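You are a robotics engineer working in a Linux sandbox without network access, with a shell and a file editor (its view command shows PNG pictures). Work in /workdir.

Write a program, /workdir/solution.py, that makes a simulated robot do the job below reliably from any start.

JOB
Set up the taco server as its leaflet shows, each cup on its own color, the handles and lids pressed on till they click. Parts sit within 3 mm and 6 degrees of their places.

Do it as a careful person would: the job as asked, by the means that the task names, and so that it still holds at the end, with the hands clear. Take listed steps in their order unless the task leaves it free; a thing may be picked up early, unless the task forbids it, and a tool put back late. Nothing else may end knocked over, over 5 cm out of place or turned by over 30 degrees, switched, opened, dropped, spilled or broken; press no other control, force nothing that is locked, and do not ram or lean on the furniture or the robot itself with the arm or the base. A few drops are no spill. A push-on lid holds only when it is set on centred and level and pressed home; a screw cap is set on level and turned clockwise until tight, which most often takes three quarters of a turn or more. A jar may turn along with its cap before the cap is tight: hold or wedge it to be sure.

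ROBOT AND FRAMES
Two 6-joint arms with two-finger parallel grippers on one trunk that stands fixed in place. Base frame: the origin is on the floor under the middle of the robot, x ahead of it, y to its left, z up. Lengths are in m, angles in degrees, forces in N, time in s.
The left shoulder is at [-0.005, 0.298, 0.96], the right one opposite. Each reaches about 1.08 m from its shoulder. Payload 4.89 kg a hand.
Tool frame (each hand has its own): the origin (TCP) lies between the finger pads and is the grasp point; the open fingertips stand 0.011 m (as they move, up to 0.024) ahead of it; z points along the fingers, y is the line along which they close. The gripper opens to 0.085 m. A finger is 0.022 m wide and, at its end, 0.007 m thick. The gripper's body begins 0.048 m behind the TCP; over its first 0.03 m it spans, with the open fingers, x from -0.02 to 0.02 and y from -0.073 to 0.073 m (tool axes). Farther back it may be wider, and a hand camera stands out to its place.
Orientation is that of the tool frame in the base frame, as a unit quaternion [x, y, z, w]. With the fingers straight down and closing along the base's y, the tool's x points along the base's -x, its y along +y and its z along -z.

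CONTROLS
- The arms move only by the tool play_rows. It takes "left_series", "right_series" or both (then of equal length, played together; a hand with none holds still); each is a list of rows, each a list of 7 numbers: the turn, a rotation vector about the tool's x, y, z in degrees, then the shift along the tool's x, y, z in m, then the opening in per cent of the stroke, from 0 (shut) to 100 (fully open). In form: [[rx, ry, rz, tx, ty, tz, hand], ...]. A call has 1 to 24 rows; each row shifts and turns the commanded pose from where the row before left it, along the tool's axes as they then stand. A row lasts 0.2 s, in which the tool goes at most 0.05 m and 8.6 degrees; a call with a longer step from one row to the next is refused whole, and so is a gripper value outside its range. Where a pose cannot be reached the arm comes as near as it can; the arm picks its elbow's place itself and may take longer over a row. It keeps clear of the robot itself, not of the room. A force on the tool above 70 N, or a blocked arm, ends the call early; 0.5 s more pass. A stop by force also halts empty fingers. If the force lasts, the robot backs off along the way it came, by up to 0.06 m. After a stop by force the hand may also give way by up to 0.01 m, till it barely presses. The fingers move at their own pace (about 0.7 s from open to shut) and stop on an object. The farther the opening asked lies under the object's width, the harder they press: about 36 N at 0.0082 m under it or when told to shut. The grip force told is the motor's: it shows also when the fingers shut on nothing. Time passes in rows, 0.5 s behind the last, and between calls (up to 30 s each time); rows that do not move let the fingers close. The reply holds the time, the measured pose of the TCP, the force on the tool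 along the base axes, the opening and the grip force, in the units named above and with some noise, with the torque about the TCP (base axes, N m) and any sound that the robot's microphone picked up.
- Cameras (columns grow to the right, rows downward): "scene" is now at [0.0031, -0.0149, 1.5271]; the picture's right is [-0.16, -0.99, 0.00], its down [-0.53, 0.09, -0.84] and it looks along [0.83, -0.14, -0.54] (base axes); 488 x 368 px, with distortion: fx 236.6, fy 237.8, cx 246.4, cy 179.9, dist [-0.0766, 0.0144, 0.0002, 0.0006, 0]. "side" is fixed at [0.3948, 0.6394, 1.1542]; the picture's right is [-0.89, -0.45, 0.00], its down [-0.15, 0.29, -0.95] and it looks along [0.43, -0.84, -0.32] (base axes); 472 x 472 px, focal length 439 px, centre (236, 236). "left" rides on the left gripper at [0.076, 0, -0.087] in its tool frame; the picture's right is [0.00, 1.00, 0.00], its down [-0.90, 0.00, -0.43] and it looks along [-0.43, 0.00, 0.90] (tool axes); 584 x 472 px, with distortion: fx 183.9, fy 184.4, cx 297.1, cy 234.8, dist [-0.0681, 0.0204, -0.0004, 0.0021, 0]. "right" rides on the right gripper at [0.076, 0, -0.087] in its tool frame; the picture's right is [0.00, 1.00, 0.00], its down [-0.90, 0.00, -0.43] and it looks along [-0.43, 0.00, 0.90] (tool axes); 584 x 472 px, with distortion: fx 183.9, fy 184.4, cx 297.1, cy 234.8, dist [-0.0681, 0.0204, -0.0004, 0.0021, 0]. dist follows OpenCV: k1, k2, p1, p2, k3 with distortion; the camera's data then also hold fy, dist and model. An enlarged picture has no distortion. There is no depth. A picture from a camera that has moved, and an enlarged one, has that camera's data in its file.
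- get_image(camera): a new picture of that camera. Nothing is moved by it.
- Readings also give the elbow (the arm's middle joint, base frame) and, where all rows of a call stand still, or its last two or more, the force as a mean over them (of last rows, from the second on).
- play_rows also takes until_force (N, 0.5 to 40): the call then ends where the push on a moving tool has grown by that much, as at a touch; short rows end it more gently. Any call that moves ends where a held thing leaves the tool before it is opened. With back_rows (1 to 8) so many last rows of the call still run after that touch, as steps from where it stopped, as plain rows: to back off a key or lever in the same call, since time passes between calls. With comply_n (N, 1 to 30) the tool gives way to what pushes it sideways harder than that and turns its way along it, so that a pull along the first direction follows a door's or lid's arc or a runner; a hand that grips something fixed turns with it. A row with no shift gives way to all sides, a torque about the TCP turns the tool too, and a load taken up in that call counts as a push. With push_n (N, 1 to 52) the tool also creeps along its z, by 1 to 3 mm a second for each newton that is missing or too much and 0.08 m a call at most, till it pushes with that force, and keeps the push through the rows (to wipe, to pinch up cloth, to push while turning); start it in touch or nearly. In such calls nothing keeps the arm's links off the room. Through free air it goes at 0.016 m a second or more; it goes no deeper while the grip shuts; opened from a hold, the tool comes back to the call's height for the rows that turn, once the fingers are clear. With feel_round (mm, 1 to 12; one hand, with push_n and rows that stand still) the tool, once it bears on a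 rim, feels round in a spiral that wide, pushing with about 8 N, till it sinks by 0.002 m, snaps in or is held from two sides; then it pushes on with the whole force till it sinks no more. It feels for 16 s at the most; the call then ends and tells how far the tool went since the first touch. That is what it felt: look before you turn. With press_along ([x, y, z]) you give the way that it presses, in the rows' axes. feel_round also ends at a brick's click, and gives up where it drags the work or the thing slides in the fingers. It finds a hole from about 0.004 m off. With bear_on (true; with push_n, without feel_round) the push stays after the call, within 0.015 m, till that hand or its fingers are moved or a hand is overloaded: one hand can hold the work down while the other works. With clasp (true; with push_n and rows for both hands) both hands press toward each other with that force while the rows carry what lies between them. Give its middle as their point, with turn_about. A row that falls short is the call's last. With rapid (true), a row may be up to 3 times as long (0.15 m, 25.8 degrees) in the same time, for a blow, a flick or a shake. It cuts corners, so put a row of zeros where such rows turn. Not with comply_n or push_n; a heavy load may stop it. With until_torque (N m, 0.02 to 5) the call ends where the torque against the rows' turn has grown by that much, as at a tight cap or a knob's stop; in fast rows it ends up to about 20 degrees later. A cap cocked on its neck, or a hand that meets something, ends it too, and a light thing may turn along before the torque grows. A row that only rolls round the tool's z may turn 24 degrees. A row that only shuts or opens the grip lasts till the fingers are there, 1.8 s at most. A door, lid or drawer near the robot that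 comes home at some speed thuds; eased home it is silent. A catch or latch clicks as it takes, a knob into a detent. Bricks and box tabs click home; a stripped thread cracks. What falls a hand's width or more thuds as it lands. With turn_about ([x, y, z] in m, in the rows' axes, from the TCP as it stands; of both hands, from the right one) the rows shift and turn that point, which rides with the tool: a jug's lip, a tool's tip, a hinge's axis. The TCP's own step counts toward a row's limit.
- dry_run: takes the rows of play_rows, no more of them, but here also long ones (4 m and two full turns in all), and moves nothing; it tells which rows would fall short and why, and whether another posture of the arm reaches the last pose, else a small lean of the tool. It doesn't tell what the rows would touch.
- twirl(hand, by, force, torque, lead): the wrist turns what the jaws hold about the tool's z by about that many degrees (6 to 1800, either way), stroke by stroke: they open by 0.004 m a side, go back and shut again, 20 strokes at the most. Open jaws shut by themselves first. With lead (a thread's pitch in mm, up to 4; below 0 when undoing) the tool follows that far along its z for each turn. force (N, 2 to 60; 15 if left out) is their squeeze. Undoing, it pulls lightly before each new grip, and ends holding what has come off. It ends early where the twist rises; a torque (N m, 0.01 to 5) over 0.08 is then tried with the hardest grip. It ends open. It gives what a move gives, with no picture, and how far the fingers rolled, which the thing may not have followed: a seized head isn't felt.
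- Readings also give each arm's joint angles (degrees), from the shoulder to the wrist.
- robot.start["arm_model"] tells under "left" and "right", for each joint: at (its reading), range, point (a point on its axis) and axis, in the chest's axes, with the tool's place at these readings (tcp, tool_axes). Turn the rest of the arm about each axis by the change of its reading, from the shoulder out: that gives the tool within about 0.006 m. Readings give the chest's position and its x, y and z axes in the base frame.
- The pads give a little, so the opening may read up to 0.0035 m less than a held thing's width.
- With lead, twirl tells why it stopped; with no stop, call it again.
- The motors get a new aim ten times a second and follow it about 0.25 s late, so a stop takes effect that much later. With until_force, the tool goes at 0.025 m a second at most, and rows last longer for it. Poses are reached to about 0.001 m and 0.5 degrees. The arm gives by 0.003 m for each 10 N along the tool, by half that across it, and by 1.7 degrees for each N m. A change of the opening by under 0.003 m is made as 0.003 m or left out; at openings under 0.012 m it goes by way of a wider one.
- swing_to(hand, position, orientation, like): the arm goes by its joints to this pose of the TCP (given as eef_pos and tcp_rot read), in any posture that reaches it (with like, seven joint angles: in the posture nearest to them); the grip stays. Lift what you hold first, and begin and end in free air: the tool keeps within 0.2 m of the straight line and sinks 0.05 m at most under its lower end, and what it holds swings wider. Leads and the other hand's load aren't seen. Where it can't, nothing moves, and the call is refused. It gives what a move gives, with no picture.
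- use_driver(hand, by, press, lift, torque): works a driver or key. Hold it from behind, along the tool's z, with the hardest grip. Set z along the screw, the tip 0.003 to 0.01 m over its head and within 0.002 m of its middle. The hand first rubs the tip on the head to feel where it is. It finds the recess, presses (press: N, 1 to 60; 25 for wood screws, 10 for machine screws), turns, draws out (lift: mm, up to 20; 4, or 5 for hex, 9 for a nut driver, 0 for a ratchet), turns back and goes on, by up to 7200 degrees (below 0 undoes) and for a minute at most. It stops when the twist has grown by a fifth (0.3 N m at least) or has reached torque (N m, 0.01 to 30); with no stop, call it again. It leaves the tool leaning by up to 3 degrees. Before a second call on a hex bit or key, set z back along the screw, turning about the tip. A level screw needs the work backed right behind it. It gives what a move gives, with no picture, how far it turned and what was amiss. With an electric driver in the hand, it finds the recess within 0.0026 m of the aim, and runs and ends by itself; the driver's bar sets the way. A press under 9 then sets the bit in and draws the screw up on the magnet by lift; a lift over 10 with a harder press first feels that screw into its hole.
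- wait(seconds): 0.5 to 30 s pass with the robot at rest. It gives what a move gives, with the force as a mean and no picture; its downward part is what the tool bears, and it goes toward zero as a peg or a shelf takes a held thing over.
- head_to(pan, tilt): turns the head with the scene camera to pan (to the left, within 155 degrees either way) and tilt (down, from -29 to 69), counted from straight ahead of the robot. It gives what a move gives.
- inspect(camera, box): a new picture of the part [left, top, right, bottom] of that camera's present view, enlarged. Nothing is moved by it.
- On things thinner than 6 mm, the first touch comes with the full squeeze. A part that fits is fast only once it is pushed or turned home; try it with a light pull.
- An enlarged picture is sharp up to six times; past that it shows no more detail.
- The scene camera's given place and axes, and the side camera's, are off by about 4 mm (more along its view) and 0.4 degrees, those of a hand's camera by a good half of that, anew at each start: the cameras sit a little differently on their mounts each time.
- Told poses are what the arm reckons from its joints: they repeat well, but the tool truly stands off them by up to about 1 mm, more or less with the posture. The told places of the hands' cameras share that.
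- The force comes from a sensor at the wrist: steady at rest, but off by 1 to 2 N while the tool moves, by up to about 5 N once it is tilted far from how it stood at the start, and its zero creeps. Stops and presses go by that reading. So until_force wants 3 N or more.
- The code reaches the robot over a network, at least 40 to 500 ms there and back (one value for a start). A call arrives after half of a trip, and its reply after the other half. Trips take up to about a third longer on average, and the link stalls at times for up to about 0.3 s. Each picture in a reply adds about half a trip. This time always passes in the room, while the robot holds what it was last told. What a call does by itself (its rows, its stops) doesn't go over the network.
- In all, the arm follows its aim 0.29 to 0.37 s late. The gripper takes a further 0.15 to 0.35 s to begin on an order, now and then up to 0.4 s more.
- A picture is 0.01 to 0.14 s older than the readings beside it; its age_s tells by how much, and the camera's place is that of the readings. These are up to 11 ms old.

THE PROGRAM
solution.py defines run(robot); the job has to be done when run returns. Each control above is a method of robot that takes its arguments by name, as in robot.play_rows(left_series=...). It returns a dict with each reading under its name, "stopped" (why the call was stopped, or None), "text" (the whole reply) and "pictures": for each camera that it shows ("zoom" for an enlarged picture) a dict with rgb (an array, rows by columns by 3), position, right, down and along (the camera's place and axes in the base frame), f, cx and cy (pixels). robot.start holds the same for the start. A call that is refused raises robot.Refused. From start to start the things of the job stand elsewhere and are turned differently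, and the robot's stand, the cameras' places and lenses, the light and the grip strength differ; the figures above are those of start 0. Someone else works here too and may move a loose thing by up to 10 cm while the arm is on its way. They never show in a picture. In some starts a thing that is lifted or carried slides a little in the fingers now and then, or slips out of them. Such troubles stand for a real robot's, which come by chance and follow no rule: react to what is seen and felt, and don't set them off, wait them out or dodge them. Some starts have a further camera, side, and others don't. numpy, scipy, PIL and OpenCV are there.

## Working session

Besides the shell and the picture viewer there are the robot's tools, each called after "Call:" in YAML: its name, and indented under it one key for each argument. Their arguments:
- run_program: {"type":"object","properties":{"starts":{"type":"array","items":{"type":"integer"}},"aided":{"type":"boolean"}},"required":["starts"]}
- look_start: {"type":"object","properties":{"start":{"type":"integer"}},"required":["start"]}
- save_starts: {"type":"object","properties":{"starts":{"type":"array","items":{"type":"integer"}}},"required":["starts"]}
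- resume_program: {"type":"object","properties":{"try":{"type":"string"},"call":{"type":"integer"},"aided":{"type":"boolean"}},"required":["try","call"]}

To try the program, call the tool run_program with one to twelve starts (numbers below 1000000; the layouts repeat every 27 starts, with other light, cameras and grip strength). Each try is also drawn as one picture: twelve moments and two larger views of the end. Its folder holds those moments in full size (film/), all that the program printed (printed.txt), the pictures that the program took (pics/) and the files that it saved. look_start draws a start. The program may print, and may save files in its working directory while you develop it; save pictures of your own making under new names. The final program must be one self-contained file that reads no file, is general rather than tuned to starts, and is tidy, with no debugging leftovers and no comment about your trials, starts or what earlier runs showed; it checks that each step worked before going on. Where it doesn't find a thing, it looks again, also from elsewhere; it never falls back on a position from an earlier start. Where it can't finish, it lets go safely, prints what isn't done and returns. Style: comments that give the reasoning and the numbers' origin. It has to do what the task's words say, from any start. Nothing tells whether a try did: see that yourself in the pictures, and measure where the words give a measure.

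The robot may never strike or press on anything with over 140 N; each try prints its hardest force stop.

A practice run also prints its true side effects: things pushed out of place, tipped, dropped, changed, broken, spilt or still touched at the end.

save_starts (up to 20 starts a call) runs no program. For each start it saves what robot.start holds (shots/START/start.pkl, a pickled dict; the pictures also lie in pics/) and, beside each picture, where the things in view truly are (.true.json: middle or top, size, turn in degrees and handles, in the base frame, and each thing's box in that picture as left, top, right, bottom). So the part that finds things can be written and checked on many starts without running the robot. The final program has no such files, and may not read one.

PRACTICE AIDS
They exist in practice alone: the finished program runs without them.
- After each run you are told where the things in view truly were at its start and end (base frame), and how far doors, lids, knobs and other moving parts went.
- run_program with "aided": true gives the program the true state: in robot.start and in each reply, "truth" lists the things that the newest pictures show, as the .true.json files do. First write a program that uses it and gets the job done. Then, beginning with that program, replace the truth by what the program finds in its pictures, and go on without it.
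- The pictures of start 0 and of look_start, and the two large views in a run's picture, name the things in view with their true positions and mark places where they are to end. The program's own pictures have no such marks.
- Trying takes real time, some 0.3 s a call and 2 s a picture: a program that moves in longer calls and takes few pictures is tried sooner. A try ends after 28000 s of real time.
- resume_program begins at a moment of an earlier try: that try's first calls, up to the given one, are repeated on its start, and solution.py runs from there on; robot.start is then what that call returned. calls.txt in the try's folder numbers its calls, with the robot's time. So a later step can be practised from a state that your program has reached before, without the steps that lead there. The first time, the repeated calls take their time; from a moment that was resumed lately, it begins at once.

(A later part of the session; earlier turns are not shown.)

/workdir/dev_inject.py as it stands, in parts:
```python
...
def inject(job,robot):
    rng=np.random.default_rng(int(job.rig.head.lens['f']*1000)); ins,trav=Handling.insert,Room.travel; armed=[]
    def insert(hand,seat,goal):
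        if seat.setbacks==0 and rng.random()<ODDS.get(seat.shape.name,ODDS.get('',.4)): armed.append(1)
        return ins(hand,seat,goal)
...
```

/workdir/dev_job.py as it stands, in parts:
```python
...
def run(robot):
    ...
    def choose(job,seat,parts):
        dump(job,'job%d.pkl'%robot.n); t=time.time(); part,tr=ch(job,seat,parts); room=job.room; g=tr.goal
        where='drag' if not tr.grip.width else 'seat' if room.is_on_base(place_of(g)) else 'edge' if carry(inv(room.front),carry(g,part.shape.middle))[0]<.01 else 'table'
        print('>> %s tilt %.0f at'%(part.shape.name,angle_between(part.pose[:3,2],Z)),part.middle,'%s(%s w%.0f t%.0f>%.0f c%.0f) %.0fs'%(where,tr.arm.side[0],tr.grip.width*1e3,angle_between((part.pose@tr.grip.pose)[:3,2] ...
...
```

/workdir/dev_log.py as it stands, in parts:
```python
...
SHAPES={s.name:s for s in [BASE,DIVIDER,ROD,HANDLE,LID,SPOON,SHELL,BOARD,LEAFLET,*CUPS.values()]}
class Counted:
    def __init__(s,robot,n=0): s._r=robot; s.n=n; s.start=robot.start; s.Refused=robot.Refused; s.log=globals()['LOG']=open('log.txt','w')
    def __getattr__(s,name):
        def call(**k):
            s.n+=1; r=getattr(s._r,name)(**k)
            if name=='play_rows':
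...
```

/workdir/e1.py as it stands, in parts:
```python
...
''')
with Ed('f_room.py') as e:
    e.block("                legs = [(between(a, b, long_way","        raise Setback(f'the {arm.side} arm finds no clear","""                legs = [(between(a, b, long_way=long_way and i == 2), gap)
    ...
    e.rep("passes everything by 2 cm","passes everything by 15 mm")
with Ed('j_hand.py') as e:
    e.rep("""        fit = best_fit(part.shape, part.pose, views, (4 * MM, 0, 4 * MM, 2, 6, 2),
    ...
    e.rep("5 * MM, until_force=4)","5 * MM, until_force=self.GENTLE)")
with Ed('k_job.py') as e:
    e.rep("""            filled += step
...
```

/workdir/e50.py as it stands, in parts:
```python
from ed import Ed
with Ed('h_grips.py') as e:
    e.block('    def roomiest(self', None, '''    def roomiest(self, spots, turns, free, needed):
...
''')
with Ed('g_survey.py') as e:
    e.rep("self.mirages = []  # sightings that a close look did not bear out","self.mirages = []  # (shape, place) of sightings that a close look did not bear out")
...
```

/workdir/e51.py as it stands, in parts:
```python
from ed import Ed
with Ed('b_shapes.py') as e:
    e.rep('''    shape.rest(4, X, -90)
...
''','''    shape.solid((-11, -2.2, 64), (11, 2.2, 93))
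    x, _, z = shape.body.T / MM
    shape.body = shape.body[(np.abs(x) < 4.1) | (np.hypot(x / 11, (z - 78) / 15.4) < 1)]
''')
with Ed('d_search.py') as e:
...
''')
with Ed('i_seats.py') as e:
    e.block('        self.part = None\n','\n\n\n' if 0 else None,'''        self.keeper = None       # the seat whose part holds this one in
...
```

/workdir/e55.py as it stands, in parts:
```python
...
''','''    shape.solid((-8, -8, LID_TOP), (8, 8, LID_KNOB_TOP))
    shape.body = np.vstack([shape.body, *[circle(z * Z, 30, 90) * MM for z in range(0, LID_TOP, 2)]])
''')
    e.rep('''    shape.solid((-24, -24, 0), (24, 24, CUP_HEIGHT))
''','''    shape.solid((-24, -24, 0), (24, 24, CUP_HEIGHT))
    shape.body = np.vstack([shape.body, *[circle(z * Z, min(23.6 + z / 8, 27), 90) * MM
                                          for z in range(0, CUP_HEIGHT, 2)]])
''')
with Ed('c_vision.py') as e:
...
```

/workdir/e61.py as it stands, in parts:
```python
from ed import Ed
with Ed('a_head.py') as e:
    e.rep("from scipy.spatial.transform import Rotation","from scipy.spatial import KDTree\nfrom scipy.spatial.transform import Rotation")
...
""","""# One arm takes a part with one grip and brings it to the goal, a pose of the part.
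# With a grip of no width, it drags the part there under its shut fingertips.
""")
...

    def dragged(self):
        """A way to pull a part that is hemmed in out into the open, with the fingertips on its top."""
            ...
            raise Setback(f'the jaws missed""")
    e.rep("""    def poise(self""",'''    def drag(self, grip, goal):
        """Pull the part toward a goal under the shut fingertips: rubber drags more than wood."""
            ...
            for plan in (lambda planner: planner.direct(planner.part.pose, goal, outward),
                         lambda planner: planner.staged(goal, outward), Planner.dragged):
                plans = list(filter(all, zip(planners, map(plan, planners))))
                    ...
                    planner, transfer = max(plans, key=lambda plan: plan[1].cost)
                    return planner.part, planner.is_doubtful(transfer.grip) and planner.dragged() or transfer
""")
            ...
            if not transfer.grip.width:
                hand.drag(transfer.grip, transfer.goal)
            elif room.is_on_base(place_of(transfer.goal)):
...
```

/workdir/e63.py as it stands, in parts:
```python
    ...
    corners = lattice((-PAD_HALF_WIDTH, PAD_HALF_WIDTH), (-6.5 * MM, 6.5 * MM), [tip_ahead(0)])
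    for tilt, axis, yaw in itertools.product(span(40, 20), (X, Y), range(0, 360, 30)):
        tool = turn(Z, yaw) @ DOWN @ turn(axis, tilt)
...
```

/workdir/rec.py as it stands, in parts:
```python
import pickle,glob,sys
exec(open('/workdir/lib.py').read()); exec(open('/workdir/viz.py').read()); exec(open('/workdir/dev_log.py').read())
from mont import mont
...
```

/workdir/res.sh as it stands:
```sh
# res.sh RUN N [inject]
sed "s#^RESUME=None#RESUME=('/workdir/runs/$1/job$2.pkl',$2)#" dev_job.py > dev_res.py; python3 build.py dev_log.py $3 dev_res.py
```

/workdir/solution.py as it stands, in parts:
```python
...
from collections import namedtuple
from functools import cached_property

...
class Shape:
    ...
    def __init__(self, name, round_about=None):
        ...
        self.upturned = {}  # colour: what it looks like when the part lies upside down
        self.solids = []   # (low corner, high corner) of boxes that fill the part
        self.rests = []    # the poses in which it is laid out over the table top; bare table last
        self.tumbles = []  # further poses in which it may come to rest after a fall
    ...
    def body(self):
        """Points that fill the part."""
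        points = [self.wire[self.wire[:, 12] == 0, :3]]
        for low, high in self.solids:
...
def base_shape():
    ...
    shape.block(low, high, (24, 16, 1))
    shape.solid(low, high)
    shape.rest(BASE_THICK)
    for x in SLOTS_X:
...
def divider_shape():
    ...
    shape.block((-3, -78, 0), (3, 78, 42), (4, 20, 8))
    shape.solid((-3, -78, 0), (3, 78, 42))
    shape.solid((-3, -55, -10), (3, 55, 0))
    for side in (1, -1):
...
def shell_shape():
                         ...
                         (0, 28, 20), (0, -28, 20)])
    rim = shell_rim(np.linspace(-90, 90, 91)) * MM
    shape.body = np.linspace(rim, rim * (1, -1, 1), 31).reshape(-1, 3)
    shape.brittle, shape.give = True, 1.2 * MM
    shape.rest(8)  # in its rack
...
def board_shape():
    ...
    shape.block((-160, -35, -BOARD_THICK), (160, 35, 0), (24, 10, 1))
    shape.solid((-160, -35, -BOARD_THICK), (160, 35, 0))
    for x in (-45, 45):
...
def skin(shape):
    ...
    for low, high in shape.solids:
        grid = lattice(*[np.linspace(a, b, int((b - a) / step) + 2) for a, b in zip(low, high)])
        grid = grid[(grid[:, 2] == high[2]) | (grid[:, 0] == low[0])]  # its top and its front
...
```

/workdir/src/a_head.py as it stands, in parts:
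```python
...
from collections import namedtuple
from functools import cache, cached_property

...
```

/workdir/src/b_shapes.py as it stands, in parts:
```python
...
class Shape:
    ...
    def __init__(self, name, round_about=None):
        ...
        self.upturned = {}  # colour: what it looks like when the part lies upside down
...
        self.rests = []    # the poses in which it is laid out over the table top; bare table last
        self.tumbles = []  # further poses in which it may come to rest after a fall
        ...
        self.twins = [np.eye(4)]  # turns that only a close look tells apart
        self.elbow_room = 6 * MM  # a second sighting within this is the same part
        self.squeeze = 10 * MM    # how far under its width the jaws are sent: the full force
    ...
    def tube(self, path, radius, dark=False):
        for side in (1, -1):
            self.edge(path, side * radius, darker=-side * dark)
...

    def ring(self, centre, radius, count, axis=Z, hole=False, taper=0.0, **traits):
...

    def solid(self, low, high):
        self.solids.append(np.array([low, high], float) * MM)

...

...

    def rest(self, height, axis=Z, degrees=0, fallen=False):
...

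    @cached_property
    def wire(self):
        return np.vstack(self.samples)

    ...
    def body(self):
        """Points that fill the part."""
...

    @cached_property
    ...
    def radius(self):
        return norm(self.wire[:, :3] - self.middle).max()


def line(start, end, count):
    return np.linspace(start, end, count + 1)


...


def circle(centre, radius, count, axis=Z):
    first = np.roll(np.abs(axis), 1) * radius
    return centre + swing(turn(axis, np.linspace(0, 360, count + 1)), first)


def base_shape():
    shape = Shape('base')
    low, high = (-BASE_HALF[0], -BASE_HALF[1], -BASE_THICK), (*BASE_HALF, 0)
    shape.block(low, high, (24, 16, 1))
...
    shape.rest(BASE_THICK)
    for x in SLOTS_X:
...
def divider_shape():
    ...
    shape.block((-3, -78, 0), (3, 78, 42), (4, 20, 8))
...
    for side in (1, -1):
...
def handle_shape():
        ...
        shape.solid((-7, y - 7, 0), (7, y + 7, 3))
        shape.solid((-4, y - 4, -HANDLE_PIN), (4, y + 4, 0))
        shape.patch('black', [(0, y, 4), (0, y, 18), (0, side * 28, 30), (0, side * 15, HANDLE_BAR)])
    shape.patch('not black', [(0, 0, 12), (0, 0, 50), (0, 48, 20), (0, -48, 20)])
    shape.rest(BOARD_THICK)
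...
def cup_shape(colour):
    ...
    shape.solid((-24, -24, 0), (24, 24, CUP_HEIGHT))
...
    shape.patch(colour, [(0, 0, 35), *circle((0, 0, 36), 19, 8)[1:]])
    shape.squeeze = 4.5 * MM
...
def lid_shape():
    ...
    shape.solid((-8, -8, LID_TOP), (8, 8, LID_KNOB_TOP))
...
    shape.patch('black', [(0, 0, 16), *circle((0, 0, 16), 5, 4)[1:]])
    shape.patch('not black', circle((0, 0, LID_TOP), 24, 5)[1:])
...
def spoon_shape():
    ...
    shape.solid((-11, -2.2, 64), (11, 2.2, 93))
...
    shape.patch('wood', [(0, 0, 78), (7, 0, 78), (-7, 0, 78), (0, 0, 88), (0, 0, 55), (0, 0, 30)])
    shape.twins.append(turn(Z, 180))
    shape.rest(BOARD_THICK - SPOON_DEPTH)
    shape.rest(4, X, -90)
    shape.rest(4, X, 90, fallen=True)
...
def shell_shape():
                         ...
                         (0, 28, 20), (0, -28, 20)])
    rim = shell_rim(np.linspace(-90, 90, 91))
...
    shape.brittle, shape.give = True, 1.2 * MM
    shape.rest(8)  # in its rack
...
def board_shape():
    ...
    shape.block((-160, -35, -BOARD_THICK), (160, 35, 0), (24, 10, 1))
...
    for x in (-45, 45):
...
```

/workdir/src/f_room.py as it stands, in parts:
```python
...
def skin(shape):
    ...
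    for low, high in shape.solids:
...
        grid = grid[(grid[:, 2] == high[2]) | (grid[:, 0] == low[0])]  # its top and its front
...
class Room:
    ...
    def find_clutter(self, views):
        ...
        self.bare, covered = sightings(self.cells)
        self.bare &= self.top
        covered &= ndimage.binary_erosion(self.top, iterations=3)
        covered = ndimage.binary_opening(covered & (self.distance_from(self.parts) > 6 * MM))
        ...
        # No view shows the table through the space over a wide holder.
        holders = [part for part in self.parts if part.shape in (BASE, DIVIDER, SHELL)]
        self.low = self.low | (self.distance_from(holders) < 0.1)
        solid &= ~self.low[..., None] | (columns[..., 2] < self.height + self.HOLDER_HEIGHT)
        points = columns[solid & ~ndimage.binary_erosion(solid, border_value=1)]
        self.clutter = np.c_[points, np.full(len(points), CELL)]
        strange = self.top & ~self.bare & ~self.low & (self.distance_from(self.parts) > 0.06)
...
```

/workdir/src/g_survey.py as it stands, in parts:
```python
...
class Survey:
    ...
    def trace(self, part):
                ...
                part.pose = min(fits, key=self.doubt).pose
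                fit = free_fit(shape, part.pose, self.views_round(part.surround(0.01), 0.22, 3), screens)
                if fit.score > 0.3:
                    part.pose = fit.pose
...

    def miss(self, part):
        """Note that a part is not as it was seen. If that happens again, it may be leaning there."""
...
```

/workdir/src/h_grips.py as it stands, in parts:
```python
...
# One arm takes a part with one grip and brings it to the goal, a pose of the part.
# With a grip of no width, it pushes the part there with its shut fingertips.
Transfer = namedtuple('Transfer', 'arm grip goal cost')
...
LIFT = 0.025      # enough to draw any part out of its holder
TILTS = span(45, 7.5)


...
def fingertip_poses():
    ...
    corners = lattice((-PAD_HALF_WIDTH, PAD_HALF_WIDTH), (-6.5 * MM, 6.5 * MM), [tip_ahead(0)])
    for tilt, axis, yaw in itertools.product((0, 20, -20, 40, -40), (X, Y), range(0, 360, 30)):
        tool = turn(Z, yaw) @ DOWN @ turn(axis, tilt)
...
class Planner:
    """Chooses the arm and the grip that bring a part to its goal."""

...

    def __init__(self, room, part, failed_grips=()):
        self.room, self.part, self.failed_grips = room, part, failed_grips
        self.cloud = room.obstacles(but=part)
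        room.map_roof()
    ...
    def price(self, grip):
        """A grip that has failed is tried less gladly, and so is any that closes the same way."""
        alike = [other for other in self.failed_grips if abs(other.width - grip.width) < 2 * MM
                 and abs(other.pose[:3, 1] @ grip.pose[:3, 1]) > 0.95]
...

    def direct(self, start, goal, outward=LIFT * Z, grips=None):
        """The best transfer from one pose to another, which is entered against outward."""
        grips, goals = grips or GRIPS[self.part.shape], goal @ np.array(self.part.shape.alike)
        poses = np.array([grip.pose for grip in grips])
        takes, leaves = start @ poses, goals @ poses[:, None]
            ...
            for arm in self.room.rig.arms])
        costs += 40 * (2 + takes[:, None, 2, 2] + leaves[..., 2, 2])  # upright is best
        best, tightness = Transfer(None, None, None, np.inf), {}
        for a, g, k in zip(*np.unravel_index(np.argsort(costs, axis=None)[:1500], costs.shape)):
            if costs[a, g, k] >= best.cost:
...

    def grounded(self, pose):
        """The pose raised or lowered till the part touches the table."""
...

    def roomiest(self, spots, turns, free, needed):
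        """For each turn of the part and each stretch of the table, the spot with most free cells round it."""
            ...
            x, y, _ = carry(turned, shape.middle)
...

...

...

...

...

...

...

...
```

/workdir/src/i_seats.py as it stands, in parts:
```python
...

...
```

```bash
cd /workdir && cat > e64.py <<'EOF'
from ed import Ed
with Ed('b_shapes.py') as e:
    e.rep("""        self.solids = []   # (low corner, high corner) of boxes that fill the part
""","""        self.solids = []   # (low corner, high corner) of boxes that cover the part
        self.flesh = []    # points on it and in it
""")
    e.rep("""            self.edge(path, side * radius, darker=-side * dark)
""","""            self.edge(path, side * radius, darker=-side * dark)
        for start, end in zip(path, path[1:]):
            hoop = swing(turn_onto(Z, end - start), circle(0 * Z, radius, int(10 + 2 * radius)))
            self.flesh.extend(line(start, end, 2)[:, None] + hoop)
""")
    e.rep("""    def solid(self, low, high):
        self.solids.append(np.array([low, high], float) * MM)
""",'''    def solid(self, low, high):
        self.solids.append(np.array([low, high], float) * MM)

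    def slab(self, low, high):
        """A box that the part fills to the corners."""
        self.solid(low, high)
        self.flesh.append(filling(low, high, 3))

    def drum(self, radii, heights):
        """A round piece of the part, about its z."""
        for (radius, z), share in itertools.product(zip(radii, heights), (1, 0.85, 0.6, 0.3)):
            self.flesh.append(circle(z * Z, share * radius, int(90 * share ** 2)))
''')
    e.block("        points = [self.wire[self.wire[:, 12] == 0, :3]]","\n    @cached_property\n    def bounds","""        return np.vstack([self.wire[self.wire[:, 12] == 0, :3], *[points * MM for points in self.flesh]])
""")
    e.rep("""def circle(centre""","""def filling(low, high, step):
    return lattice(*[np.linspace(a, b, int((b - a) / step) + 2) for a, b in zip(low, high)])


def circle(centre""")
    e.rep("    shape.solid(low, high)\n    shape.rest(BASE_THICK)","    shape.slab(low, high)\n    shape.rest(BASE_THICK)")
    e.rep("shape.solid((-3, -78, 0), (3, 78, 42))","shape.slab((-3, -78, 0), (3, 78, 42))")
    e.rep("shape.solid((-3, -55, -10), (3, 55, 0))","shape.slab((-3, -55, -10), (3, 55, 0))")
    e.rep("shape.solid((-160, -35, -BOARD_THICK), (160, 35, 0))","shape.slab((-160, -35, -BOARD_THICK), (160, 35, 0))")
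    e.rep("""    shape.body = np.vstack([shape.body, *[circle(z * Z, min(23.6 + z / 8, 27), 90) * MM
                                          for z in range(0, CUP_HEIGHT, 2)]])
""","""    heights = np.arange(0, CUP_HEIGHT, 2)
    shape.drum(np.minimum(23.6 + heights / 8, 27), heights)
""")
    e.rep("""    shape.body = np.vstack([shape.body, *[circle(z * Z, 30, 90) * MM for z in range(0, LID_TOP, 2)]])
""","""    shape.drum([30] * 4, range(0, LID_TOP, 2))
""")
    e.rep("""    x, _, z = shape.body.T / MM
    shape.body = shape.body[(np.abs(x) < 4.1) | (np.hypot(x / 11, (z - 78) / 15.4) < 1)]
""","""    bowl = filling((-11, -2.2, 62), (11, 2.2, 93), 2.5)
    shape.flesh.append(bowl[np.hypot(bowl[:, 0] / 11, (bowl[:, 2] - 78) / 15.4) < 1])
""")
    e.rep("""    rim = shell_rim(np.linspace(-90, 90, 91)) * MM
    shape.body = np.linspace(rim, rim * (1, -1, 1), 31).reshape(-1, 3)
""","""    rim = shell_rim(np.linspace(-90, 90, 91))
    shape.flesh.extend(np.linspace(rim, rim * (1, -1, 1), 31))
""")
with Ed('f_room.py') as e:
    e.rep("grid = lattice(*[np.linspace(a, b, int((b - a) / step) + 2) for a, b in zip(low, high)])","grid = filling(low, high, step)")
with Ed('h_grips.py') as e:
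    e.rep("it drags the part there under its shut fingertips","it pushes the part there with its shut fingertips")
    e.rep("itertools.product(span(40, 20), (X, Y), range(0, 360, 30))","itertools.product((0, 20, -20, 40, -40), (X, Y), range(0, 360, 30))")
    e.block("    def dragged(self):","",'''    def pushed(self):
        """A way to push a part that is hemmed in out into the open, from behind its middle."""
        part, room, arm = self.part, self.room, self.room.rig.arms[0]
        body = carry(part.pose, part.shape.body)
        body, foot = np.c_[body, 0 * body[:, 0]], np.r_[part.middle[:2], body[:, 2].min() + 2 * MM]
        cloud, fingers = self.cloud[norm(self.cloud[:, :3] - foot) < 0.3], hand_boxes(0.0)
        stand_offs = shift(np.linspace(0, -STAND_OFF, 4)[:, None] * Z)

        def clear(poses):
            return (all(room.clearance(pose, 0.0, cloud, 1 * MM) >= 1 * MM for pose in poses)
                    and room.allows(arm, poses).all())

        @cache
        def starts(bearing):
            grips, axes = [], shift(foot) @ turn(Z, bearing)
            for tool, aside in itertools.product(fingertip_poses(), span(8 * MM, 8 * MM)):
                tool = axes @ shift(aside * Y) @ tool
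                while gap_to(body, tool, fingers, 1 * MM) < 1 * MM:
                    tool = shift(swing(axes, -3 * MM * X)) @ tool
                if clear(tool @ stand_offs):
                    grips.append(Grip(inv(part.pose) @ tool, 0.0, 40 * (1 + tool[2, 2]) + abs(aside) / MM))
            return sorted(grips, key=self.price)

        for way in self.ways_out():
            for grip in starts(round(heading(way))):
                sweep = shift(np.linspace(way, 0.15 * way, 6)) @ part.pose @ grip.pose
                if clear(sweep) and clear(sweep[0] @ stand_offs):
                    return Transfer(arm, grip, shift(way) @ part.pose, grip.cost)
        return None


''')
with Ed('a_head.py') as e:
    e.rep("import cached_property","import cache, cached_property")
with Ed('j_hand.py') as e:
    e.block("    def drag(self","    def poise(self",'''    def push_aside(self, grip, goal):
        """Push the part toward a goal with the shut fingertips, as far as it goes easily."""
        arm, part = self.arm, self.part
        tool = part.pose @ grip.pose
        arm.opening, part.astray = 0.0, True
        self.room.travel(arm, tool @ shift(-STAND_OFF * Z))
        arm.move(tool, 5 * MM, until_force=self.GENTLE)
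        arm.nudge(place_of(goal - part.pose), 4 * MM, until_force=self.GENTLE)
        part.pose = shift(place_of(arm.pose - tool) * (1, 1, 0)) @ part.pose
        arm.move(arm.pose @ shift(-STAND_OFF * Z))

''')
with Ed('k_job.py') as e:
    e.rep("Planner.dragged)","Planner.pushed)"); e.rep("planner.dragged() or","planner.pushed() or"); e.rep("hand.drag(","hand.push_aside(")
EOF
python3 --version; python3 e64.py && python3 build.py && python3 -c "
from rec import *
for s in SHAPES.values(): print(s.name,len(s.body),(s.body.min(0)*1e3).round(1),(s.body.max(0)*1e3).round(1))"; python3 t55.py 029_start27:598 029_start28:528 029_start29:469 029_start36:442 029_start36:486 | sed 's/np.float64//g'; (python3 t54.py 029_start27:497 029_start27:598 029_start28:528 >o1.txt 2>&1 & python3 t54.py 029_start29:469 029_start36:442 029_start36:486 >o2.txt 2>&1; wait); cat o1.txt o2.txt
```

```text
Python 3.13.15
base 60188 [-162. -100.  -20.] [162. 100.   0.]
divider 4392 [ -3. -78. -10.] [ 3. 78. 42.]
tie rod 1654 [-146.    -7.9   -8. ] [16.   7.9  8. ]
handle 1680 [ -7. -39. -10.] [ 7.  39.  38.9]
lid 1160 [-30. -30.   0.] [30. 30. 21.]
spoon 1092 [-10.9  -3.9   0.5] [10.9  3.9 93.2]
shell 2921 [-17.7 -61.3   0.7] [17.7 61.3 54.8]
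board 21810 [-160.  -35.  -18.] [160.  35.   0.]
leaflet 96 [   0. -210.    0.] [  0. 210. 297.]
white cup 4253 [-27. -27.   0.] [27. 27. 38.]
red cup 4253 [-27. -27.   0.] [27. 27. 38.]
green cup 4253 [-27. -27.   0.] [27. 27. 38.]
029_start27:598 2432
{-1: (20, (-18.7)), 0: (342, (-3.7)), 1: (310, (-1.3)), 2: (286, (-1.4)), 3: (334, (-2.1)), 4: (248, (-2.8)), 5: (150, (-5.7)), 6: (156, (-1.2)), 7: (308, (0.0)), 8: (204, (0.0)), 9: (72, (-8.0)), 10: (2, (-19.7))}
029_start28:528 2462
{-1: (20, (-10.3)), 0: (344, (2.1)), 1: (314, (2.2)), 2: (292, (2.2)), 3: (342, (0.5)), 4: (250, (-5.6)), 5: (162, (-5.5)), 6: (152, (-5.6)), 7: (292, (-5.9)), 8: (204, (-6.0)), 9: (76, (-5.2)), 10: (14, (-9.6))}
029_start29:469 2406
{-1: (20, (-10.9)), 0: (342, (-2.0)), 1: (312, (-2.8)), 2: (290, (-0.1)), 3: (338, (-2.2)), 4: (254, (-2.3)), 5: (182, (-3.6)), 6: (156, (-5.9)), 7: (270, (-3.4)), 8: (200, (-5.7)), 9: (40, (-8.5)), 10: (2, (-19.4))}
029_start36:442 2494
{-1: (20, (-11.3)), 0: (342, (-1.8)), 1: (314, (-1.8)), 2: (292, (-0.8)), 3: (342, (1.1)), 4: (250, (0.3)), 5: (168, (-1.3)), 6: (166, (-3.0)), 7: (314, (-1.2)), 8: (210, (-1.1)), 9: (74, (-6.1)), 10: (2, (-20.1))}
029_start36:486 2444
{-1: (20, (-8.9)), 0: (342, (-5.3)), 1: (310, (-3.3)), 2: (294, (-0.9)), 3: (342, (0.8)), 4: (252, (-2.8)), 5: (164, (-2.8)), 6: (152, (-3.5)), 7: (290, (-2.3)), 8: (204, (-2.7)), 9: (72, (-7.0)), 10: (2, (-23.4))}
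029_start27:497 edge90(r w8 t7>0 c179) seat(r w4 t90>15 c49) 41s
029_start27:598 NONE 36s
029_start28:528 edge90(r w8 t20>36 c180) seat(r w8 t58>32 c143) 13s
029_start29:469 NONE 65s
029_start36:442 drag(at [123. -16.   2.] by [ 3. 66.] t0) table90(r w8 t22>20 c146) seat(r w8 t58>32 c144) 43s
029_start36:486 NONE 36s
```

```bash
cd /workdir && cat > t56.py <<'EOF'
from t54 import *
for a in sys.argv[1:]:
    run,n=a.split(':'); n=max(j for j in jobs(run) if j<=int(n)); job=state(run,f'job{n}.pkl'); room=job.room
    for arm in job.rig.arms: arm.held=None
    part=[p for p in room.parts if p.astray][0]; pl=Planner(room,part); seat=next(s for st in job.steps for s in st if s.shape is part.shape and not s.part)
    grips=[g for g in makeshift_grips(part) if pl.opening(part.pose@g.pose,g.width)[0]]
    print(a,len(grips),[(g.pose[2,3].round(3),round(angle_between((part.pose@g.pose)[:3,2],-Z))) for g in grips[::2]][:8], 'low',carry(part.pose,part.shape.body)[:,2].min()-room.base.pose[2,3])
    P=list(pl.on_bare_table(part.pose)); print(len(P),[p[:3,3].round(3).tolist() for p in P[:3]])
    print([round(max(room.clearance(p@g.pose,.012,pl.cloud,.01) for g in grips)*1e3,1) for p in P[:6]],sum(bool(pl.direct(part.pose,p,grips=grips)) for p in P))
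EOF
python3 t56.py 029_start27:497 029_start28:528 | sed 's/np.float64//g'
```

```text
029_start27:497 8 [((0.022), 7), ((0.014), 0), ((0.014), 0), ((0.014), 0)] low 5.8153066348598514e-05
26 [[0.705, -0.708, 0.744], [0.725, -0.688, 0.744], [0.965, -0.588, 0.744]]
[(4.9), (4.9), (4.9), (4.9), (4.9), (4.9)] 15
029_start28:528 17 [((0.022), 20), ((0.007), 0), ((0.007), 0), ((0.015), 0), ((0.015), 0), ((0.023), 0), ((0.023), 0), ((0.021), 20)] low -0.0025201684506468425
25 [[0.906, -0.748, 0.746], [0.906, -0.708, 0.746], [0.966, -0.568, 0.746]]
[(6.4), (6.4), (6.4), (6.4), (6.4), (6.4)] 13
```

```bash
cd /workdir && cat >> t56.py <<'EOF'
    goal=room.base.pose@seat.pose; outward=Z*.027; print(room.front[:2], seat.pose[:3,3])
    for rest in (SPOON.rests[-1],SPOON.tumbles[0]):
        print([(p[:2,3].round(2).tolist(),round(heading(p[:3,2])),int(bool(pl.direct(part.pose,p,grips=grips))),int(bool(pl.direct(p,goal,outward)))) for p in pl.on_bare_table(rest)])
    cv2.imwrite('pics/m.png',cv2.resize((room.bare*150+room.top*50+(room.distance_from(room.parts)<.001)*55).astype(np.uint8)[::-1,::-1],None,fx=2,fy=2))
EOF
python3 t56.py 029_start28:528 | sed 's/np.float64//g; s/ //g' | tail -5
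```

```text
[(6.4),(6.4),(6.4),(6.4),(6.4),(6.4)]13
[[1.0.0.0.58]
[-0.1.0.-0.1]][0.120.06-0.01]
[([0.66,-0.77],90,0,0),([0.64,-0.73],90,0,0),([0.94,-0.65],90,0,0),([0.8,-0.03],90,0,0),([0.71,-0.75],135,0,0),([0.69,-0.73],135,0,1),([0.67,-0.63],135,0,1),([0.91,-0.74],180,0,0),([0.91,-0.7],180,0,0),([0.93,-0.69],-135,0,0),([0.93,-0.67],-135,0,0),([0.85,-0.57],-135,0,0),([0.66,-0.67],-90,0,0),([0.66,-0.65],-90,0,0),([0.62,-0.53],-90,0,0),([0.8,0.07],-90,0,0),([0.83,-0.69],-45,0,0),([0.63,-0.67],-45,0,0),([0.61,-0.57],-45,0,0),([0.81,-0.74],0,0,0),([0.83,-0.7],0,0,0),([0.85,-0.56],0,0,0),([0.77,-0.75],45,0,0),([0.77,-0.73],45,0,0),([0.81,-0.61],45,0,0)]
[([0.66,-0.67],-90,0,0),([0.66,-0.65],-90,0,0),([0.62,-0.53],-90,0,0),([0.8,0.07],-90,0,0),([0.83,-0.69],-45,0,0),([0.63,-0.67],-45,0,0),([0.61,-0.57],-45,0,0),([0.81,-0.74],0,0,0),([0.83,-0.7],0,0,0),([0.85,-0.56],0,0,0),([0.77,-0.75],45,0,0),([0.77,-0.73],45,0,0),([0.82,-0.77],90,0,0),([0.64,-0.73],90,0,0),([0.94,-0.65],90,0,0),([0.8,-0.03],90,0,0),([0.71,-0.75],135,0,0),([0.69,-0.73],135,0,0),([0.95,-0.61],135,0,0),([0.91,-0.72],180,0,0),([0.91,-0.7],180,0,0),([0.93,-0.69],-135,0,0),([0.93,-0.67],-135,0,0)]
```

View /workdir/pics/m.png

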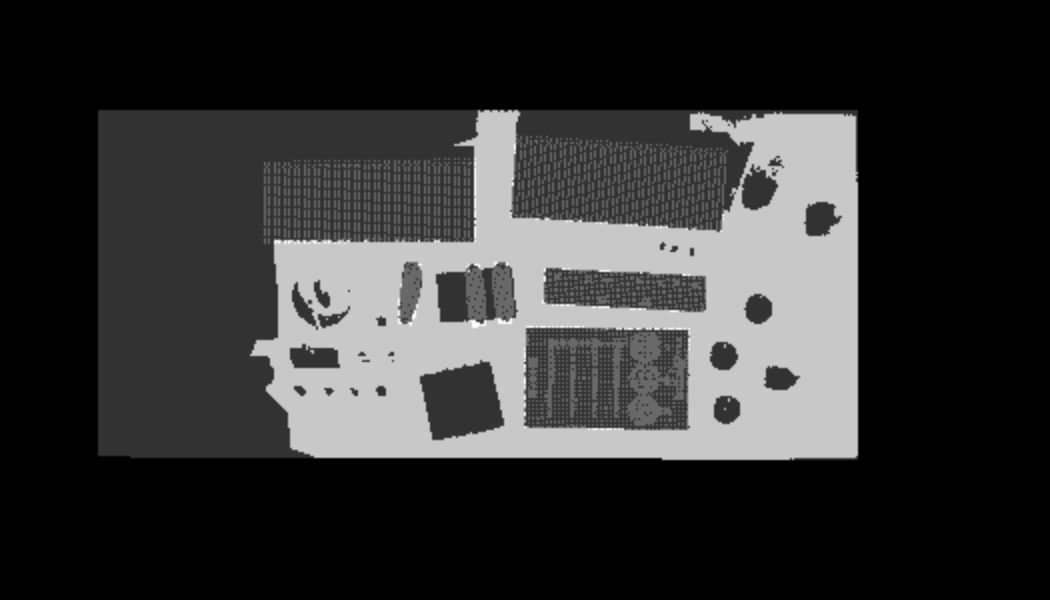

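```bash
cd /workdir && cat > e65.py <<'EOF'
from ed import Ed
with Ed('b_shapes.py') as e:
    e.rep("""        self.elbow_room = 6 * MM""","""        self.spins = []           # wrong turns in which it fits its place all the same
        self.elbow_room = 6 * MM""")
    e.rep("""        return norm(self.wire[:, :3] - self.middle).max()
""",'''        return norm(self.wire[:, :3] - self.middle).max()

    @cached_property
    def plain_rests(self):
        """Its rests that need no holder."""
        return [rest for rest in self.rests[-1:] + self.tumbles
                if carry(rest, self.body)[:, 2].min() < 2 * MM]

    def grounded(self, pose, floor):
        """The pose raised or lowered till the part touches a floor of that height."""
        return shift((floor - carry(pose, self.body)[:, 2].min()) * Z) @ pose

    def toppled(self, pose, floor):
        """The pose tipped into the nearest rest on such a floor."""
        ups = [(rest @ alike)[2, :3] for rest in self.plain_rests for alike in self.alike]
        up, middle = max(swing(pose, np.array(ups)), key=lambda up: up[2]), carry(pose, self.middle)
        return self.grounded(shift(middle) @ turn_onto(up, Z) @ shift(-middle) @ pose, floor)
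''')
    e.rep("""        shape.solid((-4, y - 4, -HANDLE_PIN), (4, y + 4, 0))
""","""        shape.solid((-4, y - 4, -HANDLE_PIN), (4, y + 4, 0))
        shape.flesh.append(circle((0, y, -HANDLE_PIN), 3, 8))
""")
    e.rep("""    shape.rest(BOARD_THICK - SPOON_DEPTH)
""","""    shape.spins = turn(Z, np.arange(30, 360, 30))
    shape.rest(BOARD_THICK - SPOON_DEPTH)
""")
with Ed('f_room.py') as e:
    e.rep("""        self.bare &= self.top
""","""        holders = [part for part in self.parts if part.shape in (BASE, DIVIDER, SHELL)]
        # What has no holder of its own leaves bare table behind.
        self.bare |= self.distance_from([self.base, *set(self.parts) - set(holders)]) < 0.012
        self.bare &= self.top
""")
    e.rep("""holder.
        holders = [part for part in self.parts if part.shape in (BASE, DIVIDER, SHELL)]
""","""holder.
""")
with Ed('g_survey.py') as e:
    e.rep("""                fit = free_fit(shape, part.pose, self.views_round(part.surround(0.01), 0.22, 3), screens)
""","""                fit = self.close_look(part)
""")
    e.rep("""    def miss(self""",'''    def close_look(self, part):
        """Fit a fallen part in views from three sides. If it may as well be lying flat, it is."""
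        room, shape = self.room, part.shape
        views = self.views_round(part.surround(0.01), 0.22, 3)
        free = free_fit(shape, part.pose, views, room.screens())
        floor = room.height + BASE_THICK * MM * room.is_on_base(part.middle)
        flat = free_fit(shape, shape.toppled(free.pose, floor), views, room.screens(),
                        (3 * MM, 3 * MM, 0.1 * MM, 0.1, 0.1, 5))
        return flat if flat.score > 0.9 * free.score else free

    def miss(self''')
with Ed('h_grips.py') as e:
    e.rep('''    """Chooses the arm and the grip that bring a part to its goal."""''','''    """Chooses the arm and the grip that bring a part to its seat, or a step nearer to that."""''')
    e.rep("""    def __init__(self, room, part, failed_grips=()):
        self.room, self.part, self.failed_grips = room, part, failed_grips
""","""    def __init__(self, room, part, seat=None):
        self.room, self.part, self.seat = room, part, seat
""")
    e.rep("for other in self.failed_grips if","for other in self.seat.failed_grips if")
    e.rep("len(self.failed_grips) > 1","len(self.seat.failed_grips) > 1")
    e.block("    def direct(self, start","        poses = np.array([grip.pose",'''    def transfer(self, grips, start, goal, outward=LIFT * Z, spins=()):
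        """The best transfer from one pose to another, which is entered against outward."""
        alike = self.part.shape.alike
        goals = goal @ np.array([*alike, *spins])
''')
    e.rep("""  # upright is best
""","""  # upright is best
        costs[..., len(alike):] += 100  # it takes another grip to turn the part right
""")
    e.block("    def grounded(self, pose):","    def roomiest",'''    def direct(self, start=None):
        """The best transfer into the seat."""
        part, seat, base = self.part, self.seat, self.room.base.pose
        return self.transfer(GRIPS[part.shape], part.pose if start is None else start,
                             base @ shift(seat.short * seat.outward) @ seat.pose,
                             swing(base, seat.outward) * (seat.depth - seat.short + HOVER), part.shape.spins)

''')
    e.rep("spots @ shift((-x, -y, -room.height)) @ self.grounded(turned)","spots @ shift((-x, -y, 0)) @ shape.grounded(turned, 0)")
    e.block("    def staged(self","    def is_doubtful",'''    def staged(self):
        """A transfer to a place on the table from which the part gets into its seat."""
        part, shape = self.part, self.part.shape
        grips = [grip for grip in (*GRIPS[shape], *makeshift_grips(part))
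                 if self.opening(part.pose @ grip.pose, grip.width)[0]]
        into_the_open = None  # failing that, the next move is found more easily there
        # Set down just as it is turned now, the part will topple into the nearest of its rests.
        for places, turns in ((self.on_bare_table, shape.plain_rests), (self.on_bare_table, [part.pose]),
                              (self.over_the_edge, shape.plain_rests)) if grips else ():
            firsts = [self.transfer(grips, part.pose, pose) for each in turns for pose in places(each)]
            best, least = None, np.inf
            for first in sorted(filter(None, firsts), key=lambda transfer: transfer.cost):
                into_the_open = into_the_open or first
                second = first.cost < least and self.direct(shape.toppled(first.goal, self.room.height))
                if second and first.cost + second.cost < least:
                    best, least = first, first.cost + second.cost
            if best:
                return best
        return into_the_open

''')
    e.rep("TILTS = span(45, 7.5)\n","HOVER = 0.012     # the gap under a held part while it is measured over its place\nTILTS = span(45, 7.5)\n")
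with Ed('j_hand.py') as e:
    e.rep("    HOVER = 12 * MM  # the gap under a held part while it is measured over its place\n","")
    e.s=e.s.replace("self.HOVER","HOVER")
with Ed('i_seats.py') as e:
    e.rep('''    def holds(self, part, base, raised=0.0):
        """Is the part at this place, or at most so far straight over it?"""
        shape, pose = self.shape, inv(base.pose @ self.pose) @ part.pose''','''    def holds(self, pose, base, raised=0.0):
        """Is a part with that pose at this place, or at most so far straight over it?"""
        shape, pose = self.shape, inv(base.pose @ self.pose) @ pose''')
with Ed('k_job.py') as e:
    e.rep("return seat.holds(part, self.room.base)","return seat.holds(part.pose, self.room.base)")
    e.block("    def choose(self","    def is_home",'''    def plan(self, seat, parts):
        """One of the parts and its next move: into the seat or, failing that, to a handier place."""
        planners = [Planner(self.room, part, seat) for part in parts]
        for move in (Planner.direct, Planner.staged, Planner.pushed):
            plans = list(filter(all, zip(planners, map(move, planners))))
            if plans:  # the most awkward part goes first, while there is most room on the base
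                planner, transfer = max(plans, key=lambda plan: plan[1].cost)
                return planner.part, (planner.is_doubtful(transfer.grip) and planner.pushed()) or transfer
        return None

    def make_room(self, parts):
        """A seated part that hems in one of the parts, and the move that takes it away."""
        pairs = [(norm(seat.part.middle - part.middle), seat)
                 for part in parts for seat in self.due if seat.part and not seat.locked]
        for distance, seat in sorted(pairs, key=lambda pair: pair[0]):
            transfer = distance < 0.1 and Planner(self.room, seat.part, seat).staged()
            if transfer:
                return seat.vacate(), transfer
        return None

    def choose(self, seat, parts):
        """The next move toward filling the seat. Fallen parts go first: they may be in the way."""
        fallen = [part for part in parts if part.astray or self.room.is_on_base(part.middle)]
        choice = (self.plan(seat, fallen) or self.make_room(fallen)
                  or self.plan(seat, [part for part in parts if part not in fallen]))
        if choice:
            return choice
        for part in parts:
            self.survey.miss(part)
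        raise Lost(f'no {seat.shape.name} is in sight and in reach')

    def make_move(self, seat, part, transfer):
        """Carry out one move. Tells whether the part is now in the seat, the right way round."""
        hand, base = self.handle(part, transfer.arm), self.room.base
        last_move = seat.holds(transfer.goal @ shift(-seat.short * seat.outward), base)
        seat.failed_grips.append(transfer.grip)  # until it has proved itself
        if transfer.grip.width:
            hand.take(transfer.grip)
            if self.room.is_on_base(place_of(transfer.goal)):
                self.rig.clicked = False
                hand.insert(seat, transfer.goal)
                seat.clicked, seat.adopted, part.astray = self.rig.clicked, False, False
            else:
                hand.lay_down(transfer.goal)
            hand.let_go()
            seat.failed_grips.pop()
        else:
            hand.push_aside(transfer.grip, transfer.goal)
        if part.astray:
            self.survey.trace(part)
        return last_move

    def bring(self, seat):
        """Fetch a part and put it into the seat, unless one has fallen into it."""
        room = self.room
        parts = [part for part in room.parts if part.shape is seat.shape and not part.seated]
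        for part in parts:
            if not seat.adopted and part.astray and seat.holds(part.pose, room.base, seat.snap):
                self.handle(part).hover()
                seat.adopted = True
                return part
        part, transfer = self.choose(seat, parts)
        if part.shape is DIVIDER and part.pose[2, 2] > 0.9:
            self.handle(part).look_from_the_side()
            part, transfer = self.choose(seat, [part])
        for _ in range(5):
            if self.make_move(seat, part, transfer):
                return part
            parts = [each for each in parts if each is part or each.astray]
            part, transfer = self.choose(seat, parts)
        raise Setback(f'no grip serves for the {part.shape.name}')

''')
    e.rep("""            seat.part.seated, seat.part.astray = False, True
            seat.part = None
""","""            seat.vacate().astray = True
""")
with Ed('i_seats.py') as e:
    e.rep("""    def holds(self""",'''    def vacate(self):
        """Give up the part that is in this place."""
        part, self.part, self.done = self.part, None, False
        part.seated = False
        return part

    def holds(self''')
with Ed('dev_log.py') as e:
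    e.rep("            s.n+=1; r=","            s.made=getattr(s.log,'made',0)+1; CALLS.append(1)\n            if len(CALLS)>CAP: raise KeyboardError('cap')\n            s.n+=1; r=")
    e.rep("s.made=getattr(s.log,'made',0)+1; ","")
    e.rep("class Counted:","CALLS=[]; CAP=1100\nclass KeyboardError(Exception): pass\nclass Counted:")
EOF
python3 e65.py && python3 build.py && cat > t54.py <<'EOF'
from t53 import *
import time
Arm.manages=lambda *a:True
def desc(tr,part,room):
    t=part.pose@tr.grip.pose; g=tr.goal; B=inv(room.base.pose)
    if not tr.grip.width: return 'push(at %s by %s t%.0f)'%((carry(B,carry(t,tip_ahead(0)*Z))*1e3).round()[:2],(swing(B,place_of(tr.goal-part.pose))*1e3).round()[:2],angle_between(t[:3,2],-Z))
    where='seat' if room.is_on_base(place_of(g)) else 'edge' if carry(inv(room.front),carry(g,part.shape.middle))[0]<.01 else 'table'
    return '%s%s(%s w%.0f t%.0f>%.0f c%.0f)'%(where,'' if where=='seat' else '%.0f'%angle_between(g[:3,2],Z),tr.arm.side[0],tr.grip.width*1e3,angle_between(t[:3,2],-Z),angle_between((g@tr.grip.pose)[:3,2],-Z),tr.cost)
def plan(job,seat,part):
    out=[]; t=time.time()
    for _ in range(7):
        try: p,tr=job.choose(seat,[part])
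        except Lost: out.append('NONE'); break
        out.append(('' if p is part else 'OTHER:')+desc(tr,p,job.room)); p.pose=tr.goal
        if seat.holds(tr.goal@shift(-seat.short*seat.outward),job.room.base): break
        if 'seat' in out[-1]: p.astray=False
        elif 'edge' not in out[-1] and not job.room.is_on_base(p.middle): p.pose=p.shape.toppled(p.pose,job.room.height)
    return ' '.join(out)+' %.0fs'%(time.time()-t)
if __name__=='__main__':
  for a in sys.argv[1:]:
    run,n=a.split(':'); n=max(j for j in jobs(run) if j<=int(n)); job=state(run,f'job{n}.pkl'); room=job.room
    for arm in job.rig.arms: arm.held=None
    room.bare=ndimage.binary_closing(room.bare,iterations=9)|room.bare
    part=[p for p in room.parts if p.astray][0]; seat=next(s for st in job.steps for s in st if s.shape is part.shape and not s.part)
    part.pose=part.shape.toppled(part.pose,room.base.pose[2,3])
    print(a,plan(job,seat,part),flush=True)
EOF
(timeout 550 python3 t54.py 029_start27:497 029_start27:598 029_start28:528 >o1.txt 2>&1 & timeout 550 python3 t54.py 029_start29:469 029_start36:442 029_start36:486 >o2.txt 2>&1; wait); cat o1.txt o2.txt
```

```text
029_start27:497 table90(r w17 t20>20 c178) seat(r w8 t58>32 c160) 14s
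029_start27:598 table90(r w22 t20>20 c180) seat(r w8 t58>32 c131) 10s
029_start28:528 table90(r w8 t0>0 c155) seat(r w8 t58>32 c143) 10s
029_start29:469 OTHER:table90(r w8 t32>58 c132) push(at [112. -46.] by [ 2. 24.] t20) table90(r w8 t0>0 c178) seat(r w8 t40>50 c188) seat(r w4 t0>0 c2) 102s
029_start36:442 push(at [123. -13.] by [ 3. 66.] t0) table90(r w8 t0>0 c135) seat(r w8 t58>32 c143) 30s
029_start36:486 OTHER:table90(r w8 t32>58 c144) push(at [132.  39.] by [16. 52.] t20) table90(r w8 t0>0 c135) seat(r w8 t40>50 c187) seat(r w4 t0>0 c3) 74s
```

```bash
cd /workdir && cat > e66.py <<'EOF'
from ed import Ed
with Ed('b_shapes.py') as e:
    e.block("    bowl = filling((-11","    shape.patch('wood', [(0, 0, 78)","""    for y, share in lattice((-2.2, 0, 2.2), (1, 0.75, 0.5, 0.25)):
        shape.flesh.append(circle(0 * Y, share, int(60 * share), Y) * (11, 0, 15.4) + (0, y, 78))
""")
with Ed('k_job.py') as e:
    e.rep('''"""A seated part that hems in one of the parts, and the move that takes it away."""
        pairs = [(norm(seat.part.middle - part.middle), seat)
                 for part in parts for seat in self.due if seat.part and not seat.locked]''','''"""A seated fellow that hems in one of the parts, and the move that takes it away."""
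        pairs = [(norm(seat.part.middle - part.middle), seat) for part in parts for seat in self.due
                 if seat.part and seat.shape is part.shape and not seat.locked]''')
with Ed('dev_job.py') as e:
    e.rep("where='drag'","where='push'")
with Ed('dev_inject.py') as e:
    e.rep("armed=[]\n","armed=[]\n    job.steps=job.steps[:STEPS]\n")
EOF
python3 e66.py; sed -i "s/^ODDS=.*/ODDS={'':.7}; Job.PATIENCE=5; STEPS=2; CAP=650/" dev_inject.py; python3 build.py && timeout 200 python3 dry.py 013_start2 013_start7 2>&1 | tail; python3 build.py dev_log.py dev_inject.py dev_job.py
```

```text
013_start2 304 116 1718 23s
013_start7 308 116 1807 21s
```

```bash
cd /workdir && ls && ls runs | tail -5 && wc -l src/*.py && head -5 dev_inject.py && free -m
```

```text
E4.pkl
build.py
cam.py
data.py
dev_close.py
dev_collect.py
dev_drop.py
dev_dry.py
dev_inject.py
dev_job.py
dev_log.py
dev_res.py
dev_shell.py
dev_survey.py
dry.py
dry.sh
dry_fail.pkl
e1.py
e50.py
e51.py
e52.py
e53.py
e54.py
e55.py
e56.py
e60.py
e61.py
e62.py
e63.py
e64.py
e65.py
e66.py
ed.py
exlib.py
lay.py
lg.sh
lib.py
log.txt
mock.py
mont.py
o.txt
o1.txt
o2.txt
pics
rec.py
res.sh
runs
shots
show.py
slides.py
solution.py
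src
start0
t1.py
t10.py
t11.py
t12.py
t13.py
t13.sh
t14.py
t15.py
t16.py
t17.py
t18.py
t19.py
t2.py
t20.py
t21.py
t22.py
t23.py
t24.py
t25.py
t25.sh
t26.py
t27.py
t28.py
t29.py
t3.py
t30.py
t31.py
t32.py
t33.py
t34.py
t35.py
t36.py
t37.py
t38.py
t39.py
t4.py
t40.py
t41.py
t42.py
t43.py
t44.py
t45.py
t46.py
t47.py
t48.py
t49.py
t5.py
t50.py
t51.py
t52.py
t53.py
t54.py
t55.py
t56.py
t6.py
t7.py
t8.py
t9.py
tr.py
viz.py
zoom.py
029_start29
029_start34
029_start36
030_start36
031_start36
   138 src/a_head.py
   387 src/b_shapes.py
   267 src/c_vision.py
   221 src/d_search.py
   269 src/e_arm.py
   269 src/f_room.py
   222 src/g_survey.py
   344 src/h_grips.py
    58 src/i_seats.py
   188 src/j_hand.py
   204 src/k_job.py
    11 src/z_run.py
  2578 total
ODDS={'':.7}; Job.PATIENCE=5; STEPS=2; CAP=650
def inject(job,robot):
    rng=np.random.default_rng(int(job.rig.head.lens['f']*1000)); ins,trav=Handling.insert,Room.travel; armed=[]
    job.steps=job.steps[:STEPS]
    def insert(hand,seat,goal):
               total        used        free      shared  buff/cache   available
Mem:            3984         334        3503          13         373        3650
Swap:              0           0           0
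```

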